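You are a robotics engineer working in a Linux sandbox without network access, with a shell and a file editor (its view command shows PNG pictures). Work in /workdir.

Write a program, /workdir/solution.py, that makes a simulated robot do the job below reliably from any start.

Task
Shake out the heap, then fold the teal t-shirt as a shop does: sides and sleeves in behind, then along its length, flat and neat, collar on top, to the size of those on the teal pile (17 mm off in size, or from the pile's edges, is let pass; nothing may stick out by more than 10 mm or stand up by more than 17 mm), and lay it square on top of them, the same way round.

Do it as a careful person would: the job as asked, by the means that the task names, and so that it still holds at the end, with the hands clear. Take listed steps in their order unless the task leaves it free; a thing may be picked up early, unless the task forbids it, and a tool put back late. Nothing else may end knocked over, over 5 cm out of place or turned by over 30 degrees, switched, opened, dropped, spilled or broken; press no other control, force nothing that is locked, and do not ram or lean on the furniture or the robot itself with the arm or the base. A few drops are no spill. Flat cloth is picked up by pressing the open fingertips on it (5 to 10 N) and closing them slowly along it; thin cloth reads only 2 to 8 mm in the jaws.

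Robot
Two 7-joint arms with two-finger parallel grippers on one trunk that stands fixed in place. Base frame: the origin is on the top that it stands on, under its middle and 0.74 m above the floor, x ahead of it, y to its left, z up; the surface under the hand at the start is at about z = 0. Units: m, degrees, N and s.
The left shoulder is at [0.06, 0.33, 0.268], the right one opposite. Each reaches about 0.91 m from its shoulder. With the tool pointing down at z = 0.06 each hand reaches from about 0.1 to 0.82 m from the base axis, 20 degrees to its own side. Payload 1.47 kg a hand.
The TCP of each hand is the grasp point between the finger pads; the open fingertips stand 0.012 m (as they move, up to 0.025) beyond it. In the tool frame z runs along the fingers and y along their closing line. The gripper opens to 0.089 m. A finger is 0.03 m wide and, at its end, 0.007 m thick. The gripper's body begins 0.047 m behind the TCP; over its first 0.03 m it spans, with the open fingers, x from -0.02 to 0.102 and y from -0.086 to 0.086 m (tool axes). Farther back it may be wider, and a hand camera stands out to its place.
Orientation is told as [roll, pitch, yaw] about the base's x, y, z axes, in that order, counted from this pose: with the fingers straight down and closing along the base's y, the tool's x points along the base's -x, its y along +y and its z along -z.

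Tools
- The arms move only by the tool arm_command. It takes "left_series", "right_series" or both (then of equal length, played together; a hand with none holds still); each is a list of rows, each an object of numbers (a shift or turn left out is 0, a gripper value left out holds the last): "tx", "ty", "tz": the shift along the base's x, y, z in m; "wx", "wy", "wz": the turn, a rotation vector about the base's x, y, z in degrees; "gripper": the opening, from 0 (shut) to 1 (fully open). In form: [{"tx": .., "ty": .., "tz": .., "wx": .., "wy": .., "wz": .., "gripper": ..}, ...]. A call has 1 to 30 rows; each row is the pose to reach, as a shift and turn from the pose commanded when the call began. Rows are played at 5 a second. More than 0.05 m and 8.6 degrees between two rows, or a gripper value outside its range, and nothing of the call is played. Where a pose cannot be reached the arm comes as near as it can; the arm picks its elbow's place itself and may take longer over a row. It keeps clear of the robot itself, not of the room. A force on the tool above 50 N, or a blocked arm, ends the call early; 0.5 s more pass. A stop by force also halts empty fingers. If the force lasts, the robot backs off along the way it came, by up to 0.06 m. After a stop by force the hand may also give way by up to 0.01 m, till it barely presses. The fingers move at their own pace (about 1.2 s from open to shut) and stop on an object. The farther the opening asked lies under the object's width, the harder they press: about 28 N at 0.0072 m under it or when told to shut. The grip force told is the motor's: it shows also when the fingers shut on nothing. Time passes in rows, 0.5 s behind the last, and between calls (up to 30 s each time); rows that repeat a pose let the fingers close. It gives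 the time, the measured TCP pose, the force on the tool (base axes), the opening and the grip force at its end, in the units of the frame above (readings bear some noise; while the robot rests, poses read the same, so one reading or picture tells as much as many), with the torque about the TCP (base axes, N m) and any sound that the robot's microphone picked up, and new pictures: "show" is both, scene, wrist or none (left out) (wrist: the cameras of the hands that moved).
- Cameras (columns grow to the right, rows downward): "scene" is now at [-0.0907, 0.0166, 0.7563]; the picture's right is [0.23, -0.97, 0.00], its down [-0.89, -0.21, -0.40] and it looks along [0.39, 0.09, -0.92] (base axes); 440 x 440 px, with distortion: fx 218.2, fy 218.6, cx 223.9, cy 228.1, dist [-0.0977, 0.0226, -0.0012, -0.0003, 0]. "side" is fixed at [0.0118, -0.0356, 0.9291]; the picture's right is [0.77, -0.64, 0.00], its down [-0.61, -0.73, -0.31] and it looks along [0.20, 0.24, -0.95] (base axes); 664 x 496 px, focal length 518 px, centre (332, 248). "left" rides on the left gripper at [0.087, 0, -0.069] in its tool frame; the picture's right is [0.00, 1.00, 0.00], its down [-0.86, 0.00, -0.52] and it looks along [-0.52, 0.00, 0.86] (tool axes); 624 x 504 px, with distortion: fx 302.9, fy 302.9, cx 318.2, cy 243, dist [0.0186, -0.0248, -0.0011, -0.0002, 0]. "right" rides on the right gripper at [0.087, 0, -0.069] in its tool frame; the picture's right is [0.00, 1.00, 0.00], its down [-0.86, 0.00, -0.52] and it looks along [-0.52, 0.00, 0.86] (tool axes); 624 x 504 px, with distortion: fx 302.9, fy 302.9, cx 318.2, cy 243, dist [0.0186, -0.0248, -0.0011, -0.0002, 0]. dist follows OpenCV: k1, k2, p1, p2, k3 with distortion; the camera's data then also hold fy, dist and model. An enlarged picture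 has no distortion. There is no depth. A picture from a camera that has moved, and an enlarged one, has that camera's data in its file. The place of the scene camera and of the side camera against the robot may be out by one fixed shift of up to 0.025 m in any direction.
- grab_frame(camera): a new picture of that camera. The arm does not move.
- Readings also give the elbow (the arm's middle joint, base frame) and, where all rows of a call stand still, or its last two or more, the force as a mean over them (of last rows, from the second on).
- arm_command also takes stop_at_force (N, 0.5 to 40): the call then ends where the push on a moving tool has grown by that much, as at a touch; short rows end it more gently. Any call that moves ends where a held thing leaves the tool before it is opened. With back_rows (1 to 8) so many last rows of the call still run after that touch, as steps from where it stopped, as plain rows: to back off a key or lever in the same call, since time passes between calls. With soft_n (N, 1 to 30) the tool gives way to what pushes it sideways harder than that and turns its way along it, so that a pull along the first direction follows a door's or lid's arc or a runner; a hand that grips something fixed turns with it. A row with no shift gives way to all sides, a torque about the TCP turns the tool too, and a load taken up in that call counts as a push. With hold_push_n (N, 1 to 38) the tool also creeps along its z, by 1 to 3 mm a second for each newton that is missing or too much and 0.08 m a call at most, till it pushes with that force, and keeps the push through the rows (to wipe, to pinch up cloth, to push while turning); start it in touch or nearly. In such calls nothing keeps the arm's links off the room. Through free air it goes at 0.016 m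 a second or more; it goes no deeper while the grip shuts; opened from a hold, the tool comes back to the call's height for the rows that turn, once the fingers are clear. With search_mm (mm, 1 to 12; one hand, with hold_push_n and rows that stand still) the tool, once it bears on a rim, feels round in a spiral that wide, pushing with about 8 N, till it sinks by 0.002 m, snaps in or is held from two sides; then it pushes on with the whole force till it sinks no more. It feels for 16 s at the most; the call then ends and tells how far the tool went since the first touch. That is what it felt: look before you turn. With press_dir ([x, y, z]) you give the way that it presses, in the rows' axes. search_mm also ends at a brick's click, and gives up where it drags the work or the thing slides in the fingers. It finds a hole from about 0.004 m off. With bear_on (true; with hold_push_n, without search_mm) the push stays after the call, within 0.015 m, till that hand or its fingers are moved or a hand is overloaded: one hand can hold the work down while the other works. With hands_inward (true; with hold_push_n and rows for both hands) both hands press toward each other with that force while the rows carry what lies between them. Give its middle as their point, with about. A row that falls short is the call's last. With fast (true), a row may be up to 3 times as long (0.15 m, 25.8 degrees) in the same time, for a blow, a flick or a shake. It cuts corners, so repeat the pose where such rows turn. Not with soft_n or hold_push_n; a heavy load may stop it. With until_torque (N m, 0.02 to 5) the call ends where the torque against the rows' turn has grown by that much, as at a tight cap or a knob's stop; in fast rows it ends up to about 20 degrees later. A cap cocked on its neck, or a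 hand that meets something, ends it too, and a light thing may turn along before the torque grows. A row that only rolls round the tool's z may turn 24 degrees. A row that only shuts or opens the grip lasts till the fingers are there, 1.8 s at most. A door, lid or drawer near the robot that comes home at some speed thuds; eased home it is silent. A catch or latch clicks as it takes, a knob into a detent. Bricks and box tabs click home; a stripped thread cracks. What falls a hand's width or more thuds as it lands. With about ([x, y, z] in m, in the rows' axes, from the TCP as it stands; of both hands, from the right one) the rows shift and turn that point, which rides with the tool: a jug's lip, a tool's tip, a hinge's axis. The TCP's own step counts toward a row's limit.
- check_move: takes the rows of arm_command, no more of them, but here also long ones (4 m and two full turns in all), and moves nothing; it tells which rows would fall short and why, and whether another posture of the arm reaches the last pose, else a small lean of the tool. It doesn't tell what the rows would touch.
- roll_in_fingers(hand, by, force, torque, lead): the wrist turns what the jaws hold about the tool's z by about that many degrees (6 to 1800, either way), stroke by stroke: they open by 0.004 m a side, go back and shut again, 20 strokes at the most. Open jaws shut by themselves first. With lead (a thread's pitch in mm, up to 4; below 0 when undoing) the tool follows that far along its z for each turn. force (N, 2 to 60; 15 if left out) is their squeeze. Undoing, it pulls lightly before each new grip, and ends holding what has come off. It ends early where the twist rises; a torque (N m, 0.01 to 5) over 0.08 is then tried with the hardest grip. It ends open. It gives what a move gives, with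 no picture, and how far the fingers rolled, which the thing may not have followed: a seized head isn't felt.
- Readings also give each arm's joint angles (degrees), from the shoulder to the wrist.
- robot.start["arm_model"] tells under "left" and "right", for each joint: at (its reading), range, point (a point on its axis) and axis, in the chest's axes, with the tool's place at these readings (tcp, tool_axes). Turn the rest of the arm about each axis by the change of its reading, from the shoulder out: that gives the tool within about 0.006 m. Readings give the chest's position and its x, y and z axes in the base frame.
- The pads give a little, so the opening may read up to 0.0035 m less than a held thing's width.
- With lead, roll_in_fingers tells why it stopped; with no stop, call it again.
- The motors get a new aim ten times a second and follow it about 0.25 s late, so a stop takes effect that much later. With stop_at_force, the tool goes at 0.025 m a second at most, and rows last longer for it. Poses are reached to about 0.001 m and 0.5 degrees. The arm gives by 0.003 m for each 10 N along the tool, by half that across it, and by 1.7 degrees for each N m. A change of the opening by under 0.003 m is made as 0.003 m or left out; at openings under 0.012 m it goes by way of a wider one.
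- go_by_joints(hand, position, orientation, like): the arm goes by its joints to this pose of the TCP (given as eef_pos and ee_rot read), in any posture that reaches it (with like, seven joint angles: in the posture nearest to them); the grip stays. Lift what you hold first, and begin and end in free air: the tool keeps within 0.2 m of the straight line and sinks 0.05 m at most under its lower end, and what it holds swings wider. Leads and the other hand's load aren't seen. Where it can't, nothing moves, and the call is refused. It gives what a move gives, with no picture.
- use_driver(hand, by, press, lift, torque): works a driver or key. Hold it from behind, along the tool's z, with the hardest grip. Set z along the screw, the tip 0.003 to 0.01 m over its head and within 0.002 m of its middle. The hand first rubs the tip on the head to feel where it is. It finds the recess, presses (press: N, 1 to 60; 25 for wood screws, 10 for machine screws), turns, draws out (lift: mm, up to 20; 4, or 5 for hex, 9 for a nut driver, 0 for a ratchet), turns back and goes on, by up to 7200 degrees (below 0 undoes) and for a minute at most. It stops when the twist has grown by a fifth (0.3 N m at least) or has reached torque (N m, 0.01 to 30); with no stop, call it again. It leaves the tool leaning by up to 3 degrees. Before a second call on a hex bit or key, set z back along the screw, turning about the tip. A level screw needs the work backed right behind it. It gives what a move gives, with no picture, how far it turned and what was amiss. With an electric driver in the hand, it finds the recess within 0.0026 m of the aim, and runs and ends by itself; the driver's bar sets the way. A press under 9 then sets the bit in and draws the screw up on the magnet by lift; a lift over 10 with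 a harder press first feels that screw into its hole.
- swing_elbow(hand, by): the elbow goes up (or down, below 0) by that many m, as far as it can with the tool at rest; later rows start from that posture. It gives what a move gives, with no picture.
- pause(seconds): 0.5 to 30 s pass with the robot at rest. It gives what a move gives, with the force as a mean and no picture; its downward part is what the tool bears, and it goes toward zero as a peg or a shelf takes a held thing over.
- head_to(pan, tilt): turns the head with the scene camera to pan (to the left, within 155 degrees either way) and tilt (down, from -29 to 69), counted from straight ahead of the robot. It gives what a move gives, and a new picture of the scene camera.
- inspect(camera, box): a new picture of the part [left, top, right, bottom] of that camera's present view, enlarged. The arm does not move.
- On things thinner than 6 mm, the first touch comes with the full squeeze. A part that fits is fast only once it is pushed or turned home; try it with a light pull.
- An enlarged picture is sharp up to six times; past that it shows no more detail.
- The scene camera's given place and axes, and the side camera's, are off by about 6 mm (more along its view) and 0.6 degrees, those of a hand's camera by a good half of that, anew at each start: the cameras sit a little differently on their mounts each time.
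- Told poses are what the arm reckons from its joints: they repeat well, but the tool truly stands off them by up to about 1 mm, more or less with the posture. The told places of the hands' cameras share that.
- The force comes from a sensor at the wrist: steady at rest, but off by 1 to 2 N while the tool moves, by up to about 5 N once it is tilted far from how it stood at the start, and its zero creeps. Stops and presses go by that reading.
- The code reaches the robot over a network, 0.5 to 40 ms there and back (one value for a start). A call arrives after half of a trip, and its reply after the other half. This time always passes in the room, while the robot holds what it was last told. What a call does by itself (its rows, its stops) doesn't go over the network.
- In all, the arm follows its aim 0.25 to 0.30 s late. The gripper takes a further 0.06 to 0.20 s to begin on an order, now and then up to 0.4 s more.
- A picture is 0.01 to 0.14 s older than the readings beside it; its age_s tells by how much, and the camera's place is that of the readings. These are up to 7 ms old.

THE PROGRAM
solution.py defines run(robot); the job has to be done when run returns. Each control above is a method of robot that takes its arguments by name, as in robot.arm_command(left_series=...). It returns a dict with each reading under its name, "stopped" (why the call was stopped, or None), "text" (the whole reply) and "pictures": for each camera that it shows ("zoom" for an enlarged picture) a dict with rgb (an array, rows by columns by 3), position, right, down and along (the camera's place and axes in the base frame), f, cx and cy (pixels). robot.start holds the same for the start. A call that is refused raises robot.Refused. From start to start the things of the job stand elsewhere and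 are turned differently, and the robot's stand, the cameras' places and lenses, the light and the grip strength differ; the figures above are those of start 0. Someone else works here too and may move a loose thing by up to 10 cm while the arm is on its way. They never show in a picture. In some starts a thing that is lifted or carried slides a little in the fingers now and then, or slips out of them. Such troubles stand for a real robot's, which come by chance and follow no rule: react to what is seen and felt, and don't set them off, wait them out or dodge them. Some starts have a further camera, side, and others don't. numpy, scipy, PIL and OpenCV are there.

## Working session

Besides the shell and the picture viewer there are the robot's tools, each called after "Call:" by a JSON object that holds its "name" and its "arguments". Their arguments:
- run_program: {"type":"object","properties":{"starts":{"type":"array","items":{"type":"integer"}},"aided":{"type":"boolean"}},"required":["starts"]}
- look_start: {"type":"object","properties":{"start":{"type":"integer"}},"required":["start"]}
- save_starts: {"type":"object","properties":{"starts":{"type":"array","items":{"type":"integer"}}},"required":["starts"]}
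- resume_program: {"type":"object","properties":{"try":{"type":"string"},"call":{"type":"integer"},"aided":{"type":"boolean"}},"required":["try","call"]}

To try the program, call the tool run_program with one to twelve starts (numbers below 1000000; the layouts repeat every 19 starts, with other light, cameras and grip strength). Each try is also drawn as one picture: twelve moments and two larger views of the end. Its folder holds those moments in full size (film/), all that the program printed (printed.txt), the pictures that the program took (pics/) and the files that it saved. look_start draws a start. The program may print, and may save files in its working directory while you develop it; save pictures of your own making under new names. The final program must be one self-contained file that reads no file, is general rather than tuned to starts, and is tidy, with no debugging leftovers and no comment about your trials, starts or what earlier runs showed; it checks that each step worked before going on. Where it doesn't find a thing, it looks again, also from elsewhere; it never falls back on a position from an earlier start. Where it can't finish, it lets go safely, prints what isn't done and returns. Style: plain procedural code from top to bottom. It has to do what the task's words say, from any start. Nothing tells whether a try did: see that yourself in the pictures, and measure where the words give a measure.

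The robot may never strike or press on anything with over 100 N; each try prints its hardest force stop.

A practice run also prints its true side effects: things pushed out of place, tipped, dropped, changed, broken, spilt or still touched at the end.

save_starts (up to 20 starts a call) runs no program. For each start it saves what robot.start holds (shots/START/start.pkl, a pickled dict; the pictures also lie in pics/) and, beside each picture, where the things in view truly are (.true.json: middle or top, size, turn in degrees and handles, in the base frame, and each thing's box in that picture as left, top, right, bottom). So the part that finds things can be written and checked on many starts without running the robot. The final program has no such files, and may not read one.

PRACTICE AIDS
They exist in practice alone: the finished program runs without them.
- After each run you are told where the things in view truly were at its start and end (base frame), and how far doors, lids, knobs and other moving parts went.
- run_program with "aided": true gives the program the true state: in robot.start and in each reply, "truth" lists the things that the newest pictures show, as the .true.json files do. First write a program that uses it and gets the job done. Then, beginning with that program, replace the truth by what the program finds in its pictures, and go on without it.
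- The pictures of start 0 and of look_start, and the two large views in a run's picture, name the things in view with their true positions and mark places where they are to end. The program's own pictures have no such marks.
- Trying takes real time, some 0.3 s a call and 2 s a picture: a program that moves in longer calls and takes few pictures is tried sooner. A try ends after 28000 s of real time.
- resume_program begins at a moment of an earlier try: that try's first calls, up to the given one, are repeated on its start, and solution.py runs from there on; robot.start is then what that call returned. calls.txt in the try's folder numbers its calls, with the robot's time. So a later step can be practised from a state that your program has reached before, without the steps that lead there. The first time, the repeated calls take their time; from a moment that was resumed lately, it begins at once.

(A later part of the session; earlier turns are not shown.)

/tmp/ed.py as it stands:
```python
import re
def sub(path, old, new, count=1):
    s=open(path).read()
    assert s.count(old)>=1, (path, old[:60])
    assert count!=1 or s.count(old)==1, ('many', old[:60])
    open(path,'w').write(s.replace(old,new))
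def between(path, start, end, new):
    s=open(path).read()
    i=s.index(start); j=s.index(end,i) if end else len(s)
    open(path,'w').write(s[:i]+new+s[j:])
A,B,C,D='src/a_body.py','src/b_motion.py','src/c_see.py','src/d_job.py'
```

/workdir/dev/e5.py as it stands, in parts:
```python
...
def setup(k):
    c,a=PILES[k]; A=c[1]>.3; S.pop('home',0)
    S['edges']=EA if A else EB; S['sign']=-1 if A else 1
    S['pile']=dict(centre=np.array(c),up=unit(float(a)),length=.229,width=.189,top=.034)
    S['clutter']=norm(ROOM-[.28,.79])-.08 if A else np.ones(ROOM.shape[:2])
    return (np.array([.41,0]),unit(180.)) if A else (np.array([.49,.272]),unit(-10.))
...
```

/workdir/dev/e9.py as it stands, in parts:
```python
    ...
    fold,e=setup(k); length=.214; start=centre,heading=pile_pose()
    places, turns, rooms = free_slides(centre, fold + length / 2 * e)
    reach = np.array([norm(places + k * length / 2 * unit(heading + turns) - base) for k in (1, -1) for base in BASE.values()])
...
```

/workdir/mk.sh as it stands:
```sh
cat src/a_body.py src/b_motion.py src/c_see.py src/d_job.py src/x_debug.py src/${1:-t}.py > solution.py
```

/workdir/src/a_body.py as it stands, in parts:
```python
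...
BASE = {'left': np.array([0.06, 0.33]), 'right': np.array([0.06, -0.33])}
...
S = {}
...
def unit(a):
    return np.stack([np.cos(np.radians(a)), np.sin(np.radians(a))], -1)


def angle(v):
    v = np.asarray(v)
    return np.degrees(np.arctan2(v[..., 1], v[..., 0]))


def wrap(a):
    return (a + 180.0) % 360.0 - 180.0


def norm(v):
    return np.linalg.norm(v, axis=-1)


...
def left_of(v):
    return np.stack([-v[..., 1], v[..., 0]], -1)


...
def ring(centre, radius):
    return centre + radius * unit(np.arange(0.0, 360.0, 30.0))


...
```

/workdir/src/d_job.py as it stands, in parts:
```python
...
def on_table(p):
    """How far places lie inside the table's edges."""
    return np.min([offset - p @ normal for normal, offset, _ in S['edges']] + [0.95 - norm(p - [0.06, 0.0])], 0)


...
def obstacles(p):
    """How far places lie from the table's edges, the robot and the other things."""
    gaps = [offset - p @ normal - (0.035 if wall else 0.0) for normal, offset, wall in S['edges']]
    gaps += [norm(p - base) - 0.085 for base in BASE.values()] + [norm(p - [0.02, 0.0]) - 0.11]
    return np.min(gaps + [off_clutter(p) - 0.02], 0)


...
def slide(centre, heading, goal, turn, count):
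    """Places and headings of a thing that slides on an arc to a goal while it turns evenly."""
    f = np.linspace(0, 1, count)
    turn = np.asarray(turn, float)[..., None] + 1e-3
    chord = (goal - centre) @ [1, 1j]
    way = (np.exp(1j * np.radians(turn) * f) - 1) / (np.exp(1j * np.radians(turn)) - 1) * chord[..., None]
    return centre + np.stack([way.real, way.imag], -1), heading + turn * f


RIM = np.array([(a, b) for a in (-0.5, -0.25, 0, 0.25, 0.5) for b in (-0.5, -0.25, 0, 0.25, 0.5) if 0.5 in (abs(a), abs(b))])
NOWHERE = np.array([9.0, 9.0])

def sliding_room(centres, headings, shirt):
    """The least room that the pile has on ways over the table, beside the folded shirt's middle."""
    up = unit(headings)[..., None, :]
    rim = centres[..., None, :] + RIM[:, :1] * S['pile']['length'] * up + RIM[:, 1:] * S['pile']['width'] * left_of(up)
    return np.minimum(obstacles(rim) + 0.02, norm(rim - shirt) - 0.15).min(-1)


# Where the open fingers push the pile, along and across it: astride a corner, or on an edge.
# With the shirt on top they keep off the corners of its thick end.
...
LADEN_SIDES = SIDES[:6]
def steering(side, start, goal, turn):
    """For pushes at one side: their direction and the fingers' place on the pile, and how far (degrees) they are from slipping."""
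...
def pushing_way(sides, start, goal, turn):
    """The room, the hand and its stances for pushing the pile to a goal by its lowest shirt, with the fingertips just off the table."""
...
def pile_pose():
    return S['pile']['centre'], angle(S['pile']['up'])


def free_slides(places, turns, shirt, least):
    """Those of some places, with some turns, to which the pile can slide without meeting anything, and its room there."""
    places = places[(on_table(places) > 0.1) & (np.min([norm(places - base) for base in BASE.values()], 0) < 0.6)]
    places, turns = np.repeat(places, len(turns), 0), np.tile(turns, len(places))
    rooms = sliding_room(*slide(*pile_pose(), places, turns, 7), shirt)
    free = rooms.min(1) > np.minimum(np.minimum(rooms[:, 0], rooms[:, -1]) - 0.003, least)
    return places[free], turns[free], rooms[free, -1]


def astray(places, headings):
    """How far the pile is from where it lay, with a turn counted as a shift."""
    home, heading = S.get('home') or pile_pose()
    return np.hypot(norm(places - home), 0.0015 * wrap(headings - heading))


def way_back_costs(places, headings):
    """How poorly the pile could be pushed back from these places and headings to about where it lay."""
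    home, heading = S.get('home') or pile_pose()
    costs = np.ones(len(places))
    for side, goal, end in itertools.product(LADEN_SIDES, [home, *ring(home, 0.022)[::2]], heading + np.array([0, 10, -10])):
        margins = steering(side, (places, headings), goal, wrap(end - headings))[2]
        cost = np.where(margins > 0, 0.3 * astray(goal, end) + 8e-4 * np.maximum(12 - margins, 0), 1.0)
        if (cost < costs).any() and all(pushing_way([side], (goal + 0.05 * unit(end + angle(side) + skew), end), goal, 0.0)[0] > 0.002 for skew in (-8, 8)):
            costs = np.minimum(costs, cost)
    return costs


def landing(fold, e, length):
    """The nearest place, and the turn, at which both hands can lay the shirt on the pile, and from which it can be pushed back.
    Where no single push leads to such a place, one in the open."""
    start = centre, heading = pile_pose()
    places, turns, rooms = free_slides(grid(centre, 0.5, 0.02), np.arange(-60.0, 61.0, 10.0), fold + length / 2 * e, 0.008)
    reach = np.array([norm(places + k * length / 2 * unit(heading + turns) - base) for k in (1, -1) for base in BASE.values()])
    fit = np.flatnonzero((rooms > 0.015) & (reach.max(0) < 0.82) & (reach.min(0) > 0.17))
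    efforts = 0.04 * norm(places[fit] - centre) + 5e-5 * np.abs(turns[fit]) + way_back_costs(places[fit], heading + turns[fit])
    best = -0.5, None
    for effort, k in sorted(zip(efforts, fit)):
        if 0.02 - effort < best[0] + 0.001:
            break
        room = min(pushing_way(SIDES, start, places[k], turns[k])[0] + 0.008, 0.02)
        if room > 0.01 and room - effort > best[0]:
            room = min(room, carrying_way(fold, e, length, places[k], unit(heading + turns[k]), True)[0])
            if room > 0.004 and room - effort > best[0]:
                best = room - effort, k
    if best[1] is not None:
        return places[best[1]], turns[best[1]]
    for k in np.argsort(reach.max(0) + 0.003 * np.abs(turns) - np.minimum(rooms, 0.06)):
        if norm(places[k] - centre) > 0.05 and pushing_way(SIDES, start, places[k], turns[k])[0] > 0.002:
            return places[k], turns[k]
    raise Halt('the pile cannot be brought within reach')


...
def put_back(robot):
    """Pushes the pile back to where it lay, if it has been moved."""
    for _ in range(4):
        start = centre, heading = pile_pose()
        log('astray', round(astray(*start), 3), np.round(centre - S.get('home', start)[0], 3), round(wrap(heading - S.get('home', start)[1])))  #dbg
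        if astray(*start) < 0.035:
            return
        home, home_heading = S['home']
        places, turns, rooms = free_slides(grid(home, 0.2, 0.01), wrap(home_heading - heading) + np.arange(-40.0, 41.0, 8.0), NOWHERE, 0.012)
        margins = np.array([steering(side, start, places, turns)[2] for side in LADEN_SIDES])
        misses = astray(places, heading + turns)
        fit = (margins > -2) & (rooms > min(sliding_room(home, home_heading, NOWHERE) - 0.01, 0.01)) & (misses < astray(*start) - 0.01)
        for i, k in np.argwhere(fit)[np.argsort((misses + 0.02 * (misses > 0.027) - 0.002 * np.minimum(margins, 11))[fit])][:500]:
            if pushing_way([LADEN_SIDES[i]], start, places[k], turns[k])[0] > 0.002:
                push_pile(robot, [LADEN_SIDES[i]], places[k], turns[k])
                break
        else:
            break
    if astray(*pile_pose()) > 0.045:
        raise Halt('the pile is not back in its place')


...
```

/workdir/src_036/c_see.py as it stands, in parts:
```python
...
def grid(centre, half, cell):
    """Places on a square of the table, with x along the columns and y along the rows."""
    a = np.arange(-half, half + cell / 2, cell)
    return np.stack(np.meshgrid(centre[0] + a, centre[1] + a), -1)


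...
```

```bash
cd /workdir; cat > /tmp/e1.py <<'EOF'
exec(open('/tmp/ed.py').read())
between(D,'def sliding_room(','# Where the open','''def sliding_room(start, goals, turns, shirt, least):
    """The room that the pile has at the end of slides, beside the folded shirt's middle; -1 where it would get too near to something on the way."""
    centres, headings = slide(*start, goals, turns, 7)
    up = unit(headings)[..., None, :]
    rim = centres[..., None, :] + RIM[:, :1] * S['pile']['length'] * up + RIM[:, 1:] * S['pile']['width'] * left_of(up)
    rooms = np.minimum(obstacles(rim) + 0.02, norm(rim - shirt) - 0.15).min(-1)
    return np.where(rooms.min(-1) > np.minimum(rooms[..., 0] - 0.003, least), rooms[..., -1], -1.0)


''')
sub(D,'''    return centre + np.stack([way.real, way.imag], -1), heading + turn * f''','''    return centre[..., None, :] + np.stack([way.real, way.imag], -1), np.asarray(heading)[..., None] + turn * f''')
between(D,'def free_slides(','def astray(','''def free_slides(places, turns, shirt):
    """Those of some places, with some turns, to which the pile can slide without meeting anything, and its room there."""
    places = places[(on_table(places) > 0.1) & (np.min([norm(places - base) for base in BASE.values()], 0) < 0.6)]
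    places, turns = np.repeat(places, len(turns), 0), np.tile(turns, len(places))
    rooms = sliding_room(pile_pose(), places, turns, shirt, 0.008)
    return places[rooms > -1], turns[rooms > -1], rooms[rooms > -1]


''')
between(D,'''    for side, goal, end in itertools.product(LADEN''','''    return costs''','''    for goal, end in itertools.product([home, *ring(home, 0.022)[::2]], heading + np.array([0, 10, -10])):
        free = sliding_room((places, headings), goal, wrap(end - headings), NOWHERE, 0.008) > -1
        for side in LADEN_SIDES:
            margins = steering(side, (places, headings), goal, wrap(end - headings))[2]
            cost = np.where(free & (margins > 0), 0.3 * astray(goal, end) + 8e-4 * np.maximum(12 - margins, 0), 0.1)
            if (cost < costs).any() and all(pushing_way([side], (goal + 0.05 * unit(end + angle(side) + skew), end), goal, 0.0)[0] > 0.002 for skew in (-10, 10)):
                costs = np.minimum(costs, cost)
''')
sub(D,"costs = np.ones(len(places))","costs = np.full(len(places), 0.1)")
sub(D,"fold + length / 2 * e, 0.008)","fold + length / 2 * e)")
sub(D,"places, turns, rooms = free_slides(grid(home, 0.2, 0.01), wrap(home_heading - heading) + np.arange(-40.0, 41.0, 8.0), NOWHERE, 0.012)","places, turns, _ = free_slides(grid(home, 0.2, 0.01), wrap(home_heading - heading) + np.arange(-30.0, 31.0, 5.0), NOWHERE)")
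sub(D," & (rooms > min(sliding_room(home, home_heading, NOWHERE) - 0.01, 0.01))","")
EOF
python3 /tmp/e1.py && sh mk.sh; (python3 dev/e5.py 0 3 5 6 9 10 11 > /tmp/o1 &  python3 dev/e5.py 12 13 14 15 16 17 18 > /tmp/o2; wait); cat /tmp/o1 /tmp/o2
```

```text
0 [0.489 0.325] -10.0 carry 0.025 fwd 0.010 lean 9 [9, 1] ([(1, -1)], array([0.02, 0.01]), 15, 'room 0.004 margin 6', 'lean 13') 8.8s 2.2s
3 [0.489 0.328] -20.0 carry 0.025 fwd 0.005 lean 9 [11, -1] ([(1, -1)], array([0.02, 0.02]), 25, 'room 0.006 margin 5', 'lean 13') ([(1, 0)], array([-0.01,  0.01]), -35, 'room 0.014 margin 9', 'lean 12') 4.9s 2.9s
5 [0.484 0.317] -30.0 carry 0.019 fwd 0.006 lean 10 [11, -1] ([(1, 0)], array([0.  , 0.01]), 15, 'room 0.003 margin 1', 'lean 5') 4.3s 0.7s
6 [0.494 0.337] -20.0 carry 0.017 fwd 0.009 lean 9 [9, 1] ([(1, -1)], array([0.01, 0.01]), 20, 'room 0.005 margin 5', 'lean 13') 6.4s 2.5s
9 [0.447 0.299] -40.0 carry 0.021 fwd 0.011 lean 13 [-18, 6] ([(1, -1)], array([0., 0.]), 0, 'room 0.024 margin 12', 'lean 10') 2.3s 0.3s
10 [0.44  0.326] -10.0 carry 0.019 fwd 0.012 lean 9 [-3, 12] ([(1, -1)], array([0.01, 0.  ]), 10, 'room 0.003 margin 10', 'lean 13') 6.7s 0.4s
12 [0.415 0.35 ] -10.0 carry 0.014 fwd 0.009 lean 13 [-8, 15] ([(1, -1)], array([0.01, 0.  ]), 5, 'room 0.003 margin 12', 'lean 13') 4.6s 0.5s
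13 [0.457 0.335] -30.0 carry 0.017 fwd 0.011 lean 10 [-12, 11] ([(1, -1)], array([0., 0.]), 0, 'room 0.003 margin 11', 'lean 13') 2.2s 0.4s
14 [0.434 0.331] -10.0 carry 0.016 fwd 0.015 lean 9 [-7, 14] ([(1, -1)], array([0., 0.]), 10, 'room 0.004 margin 12', 'lean 13') 3.5s 0.4s
15 [0.492 0.344] -40.0 carry 0.012 fwd 0.007 lean 10 [10, 0] ([(1, 0)], array([-0.01,  0.02]), 10, 'room 0.003 margin 3', 'lean 5') 3.4s 0.7s
16 [0.484 0.294] -60.0 carry 0.024 fwd 0.008 lean 13 [-13, 7] ([(1, -1)], array([0.  , 0.01]), 0, 'room 0.021 margin 9', 'lean 10') 3.5s 0.3s
17 [0.418 0.345] -10.0 carry 0.015 fwd 0.017 lean 10 [-22, 8] ([(1, -1)], array([0., 0.]), 0, 'room 0.030 margin 11', 'lean 10') 2.6s 0.4s
18 [0.439 0.307] 10.0 carry 0.025 fwd 0.010 lean 9 [8, 2] ([(1, 0)], array([0., 0.]), 10, 'room 0.003 margin 3', 'lean 12') 8.5s 0.7sTraceback (most recent call last):
  File "/workdir/dev/e5.py", line 26, in <module>
    g['push_pile']=push; t2=time.time(); put_back(None)
                                         ~~~~~~~~^^^^^^
  File "<string>", line 1696, in put_back
Halt: the pile is not back in its place
```

```bash
cd /workdir; cat > dev/e9.py <<'EOF'
exec(open('/workdir/dev/e5.py').read().split("if __name__")[0])
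for k,place,turn in ((0,(.489,.325),-10),(11,(.458,.248),0),(5,(.484,.317),-30),(18,(.439,.307),10),(3,(.489,.328),-20)):
    fold,e=setup(k); home,heading=pile_pose(); start=np.array(place),heading+turn
    print(k,way_back_costs(start[0][None],np.array([start[1]])))
    for goal,end,side in itertools.product([home,*ring(home,0.022)[::2]],heading+np.array([0,10,-10]),LADEN_SIDES):
        m=steering(side,start,goal,end-start[1])[2]
        if m>3:
            rep=[pushing_way([side],(goal+0.05*unit(end+angle(side)+skew),end),goal,0.0)[0] for skew in (-10,10)]
            if max(rep)>0: print('  ',(goal-home).round(3),round(end-heading),side,'margin',round(m),'free %.3f'%sliding_room(start,goal,end-start[1],NOWHERE,0.008),'rep',np.round(rep,3),'real %.3f'%pushing_way([side],start,goal,end-start[1])[0])
EOF
python3 dev/e9.py | head -70
```

```text
0 [0.003]
   [0. 0.] 0 (1, 0) margin 9 free 0.066 rep [0.019 0.027] real -0.017
   [0. 0.] 10 (1, 0) margin 4 free 0.061 rep [0.027 0.027] real -0.014
   [0. 0.] -10 (1, 0) margin 14 free 0.068 rep [0.008 0.025] real -0.020
   [0.022 0.   ] 0 (1, 0) margin 7 free 0.074 rep [0.027 0.027] real -0.016
   [0.022 0.   ] -10 (1, 0) margin 12 free 0.074 rep [0.015 0.027] real -0.019
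   [0.011 0.019] 0 (1, 0) margin 6 free 0.080 rep [0.027 0.027] real -0.014
   [0.011 0.019] -10 (1, 0) margin 11 free 0.088 rep [0.015 0.027] real -0.017
   [-0.011  0.019] 0 (1, 0) margin 7 free 0.082 rep [0.021 0.027] real -0.016
   [-0.011  0.019] -10 (1, 0) margin 12 free 0.074 rep [0.008 0.026] real -0.019
   [-0.022  0.   ] 0 (1, 0) margin 10 free 0.061 rep [0.007 0.027] real -0.018
   [-0.022  0.   ] 10 (1, 0) margin 5 free 0.062 rep [0.023 0.027] real -0.015
   [-0.022  0.   ] -10 (1, 0) margin 15 free 0.056 rep [-0.005  0.013] real -0.021
   [-0.011 -0.019] 0 (1, 0) margin 12 free 0.045 rep [0.013 0.026] real -0.019
   [-0.011 -0.019] 10 (1, 0) margin 7 free 0.042 rep [0.021 0.027] real -0.016
   [-0.011 -0.019] -10 (1, 0) margin 17 free 0.046 rep [-0.004  0.011] real -0.022
   [ 0.011 -0.019] 0 (1, 0) margin 10 free 0.053 rep [0.019 0.027] real -0.018
   [ 0.011 -0.019] 10 (1, 0) margin 5 free 0.043 rep [0.027 0.027] real -0.015
   [ 0.011 -0.019] -10 (1, 0) margin 15 free 0.052 rep [0.009 0.024] real -0.021
11 [0.016]
   [0. 0.] 0 (1, 0) margin 9 free 0.034 rep [-0.019  0.003] real -0.020
   [0. 0.] 10 (1, 0) margin 4 free -1.000 rep [-0.001  0.014] real -0.006
   [0.022 0.   ] 0 (1, 0) margin 7 free 0.046 rep [-0.006  0.01 ] real -0.009
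   [0.011 0.019] 0 (1, 0) margin 6 free 0.056 rep [-0.007  0.011] real -0.011
   [-0.011  0.019] 0 (1, 0) margin 8 free 0.042 rep [-0.019  0.005] real -0.021
   [-0.011  0.019] 10 (1, 0) margin 3 free 0.050 rep [-0.     0.017] real -0.006
   [-0.022  0.   ] 10 (1, 0) margin 6 free -1.000 rep [-0.014  0.008] real -0.017
   [-0.011 -0.019] 10 (1, 0) margin 7 free -1.000 rep [-0.014  0.006] real -0.016
   [ 0.011 -0.019] 0 (1, 0) margin 10 free -1.000 rep [-0.018  0.003] real -0.018
   [ 0.011 -0.019] 10 (1, 0) margin 5 free -1.000 rep [-0.001  0.012] real -0.004
5 [0.009]
   [0. 0.] 0 (1, 0) margin 11 free 0.029 rep [-0.005  0.008] real -0.009
   [0. 0.] 10 (1, 0) margin 6 free -1.000 rep [0.011 0.022] real -0.005
   [0.022 0.   ] 0 (1, 0) margin 9 free 0.028 rep [0.005 0.017] real -0.008
   [0.022 0.   ] 10 (1, 0) margin 4 free 0.026 rep [0.013 0.027] real 0.001
   [0.022 0.   ] -10 (1, 0) margin 14 free 0.030 rep [-0.011  0.009] real -0.011
   [0.011 0.019] 0 (1, 0) margin 8 free 0.040 rep [0.009 0.023] real -0.005
   [0.011 0.019] -10 (1, 0) margin 13 free 0.026 rep [-0.009  0.008] real -0.010
   [-0.011  0.019] 0 (1, 0) margin 9 free 0.018 rep [-0.001  0.015] real -0.007
   [-0.011  0.019] 10 (1, 0) margin 4 free -1.000 rep [0.009 0.027] real -0.001
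   [-0.011  0.019] -10 (1, 0) margin 14 free -1.000 rep [-0.019  0.004] real -0.014
   [-0.022  0.   ] 0 (1, 0) margin 12 free -1.000 rep [-0.015  0.006] real -0.013
   [-0.022  0.   ] 10 (1, 0) margin 7 free -1.000 rep [0.002 0.015] real -0.006
   [-0.011 -0.019] 0 (1, 0) margin 13 free -1.000 rep [-0.02  0.  ] real -0.014
   [-0.011 -0.019] 10 (1, 0) margin 8 free -1.000 rep [-0.004  0.007] real -0.009
   [ 0.011 -0.019] 0 (1, 0) margin 12 free -1.000 rep [-0.009  0.01 ] real -0.011
   [ 0.011 -0.019] 10 (1, 0) margin 7 free -1.000 rep [0.006 0.016] real -0.007
18 [0.011]
   [0. 0.] 0 (1, 0) margin 8 free 0.043 rep [-0.009  0.008] real -0.012
   [0. 0.] 10 (1, 0) margin 3 free 0.046 rep [0.009 0.023] real 0.003
   [0.022 0.   ] 0 (1, 0) margin 7 free 0.054 rep [0.005 0.02 ] real -0.000
   [0.022 0.   ] -10 (1, 0) margin 12 free 0.046 rep [-0.014  0.01 ] real -0.015
   [0.011 0.019] 0 (1, 0) margin 5 free 0.065 rep [0.004 0.021] real -0.003
   [0.011 0.019] -10 (1, 0) margin 10 free 0.056 rep [-0.016  0.009] real -0.019
   [-0.011  0.019] 0 (1, 0) margin 7 free 0.054 rep [-0.009  0.009] real -0.014
   [-0.022  0.   ] 0 (1, 0) margin 10 free -1.000 rep [-0.022  0.001] real -0.023
   [-0.022  0.   ] 10 (1, 0) margin 5 free -1.000 rep [-0.004  0.011] real -0.009
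   [-0.011 -0.019] 0 (1, 0) margin 12 free -1.000 rep [-0.021  0.001] real -0.020
   [-0.011 -0.019] 10 (1, 0) margin 7 free -1.000 rep [-0.003  0.009] real -0.006
   [ 0.011 -0.019] 0 (1, 0) margin 10 free -1.000 rep [-0.007  0.008] real -0.008
   [ 0.011 -0.019] 10 (1, 0) margin 5 free -1.000 rep [0.01  0.022] real 0.006
3 [0.001]
   [0. 0.] 0 (1, 0) margin 11 free 0.021 rep [0.006 0.017] real -0.020
   [0. 0.] 10 (1, 0) margin 6 free -1.000 rep [0.013 0.027] real -0.017
   [0. 0.] -10 (1, 0) margin 16 free 0.022 rep [-0.01  0.01] real -0.023
   [0.022 0.   ] 0 (1, 0) margin 10 free 0.025 rep [0.011 0.027] real -0.019
   [0.022 0.   ] 10 (1, 0) margin 5 free -1.000 rep [0.024 0.027] real -0.016
   [0.022 0.   ] -10 (1, 0) margin 15 free 0.026 rep [0.003 0.015] real -0.022
   [0.011 0.019] 0 (1, 0) margin 8 free 0.043 rep [0.012 0.027] real -0.017
   [0.011 0.019] -10 (1, 0) margin 13 free 0.042 rep [0.003 0.017] real -0.020
```

```bash
cd /workdir; wc -l src/*.py; cat mk.sh
```

```text
   207 src/a_body.py
   359 src/b_motion.py
   235 src/c_see.py
  1057 src/d_job.py
    12 src/t.py
    38 src/t_back.py
    60 src/t_flap.py
    38 src/t_ik.py
    63 src/t_push.py
    36 src/t_push2.py
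   108 src/x_debug.py
   229 src/x_first.py
    65 src/x_see.py
  2507 total
cat src/a_body.py src/b_motion.py src/c_see.py src/d_job.py src/x_debug.py src/${1:-t}.py > solution.py
```

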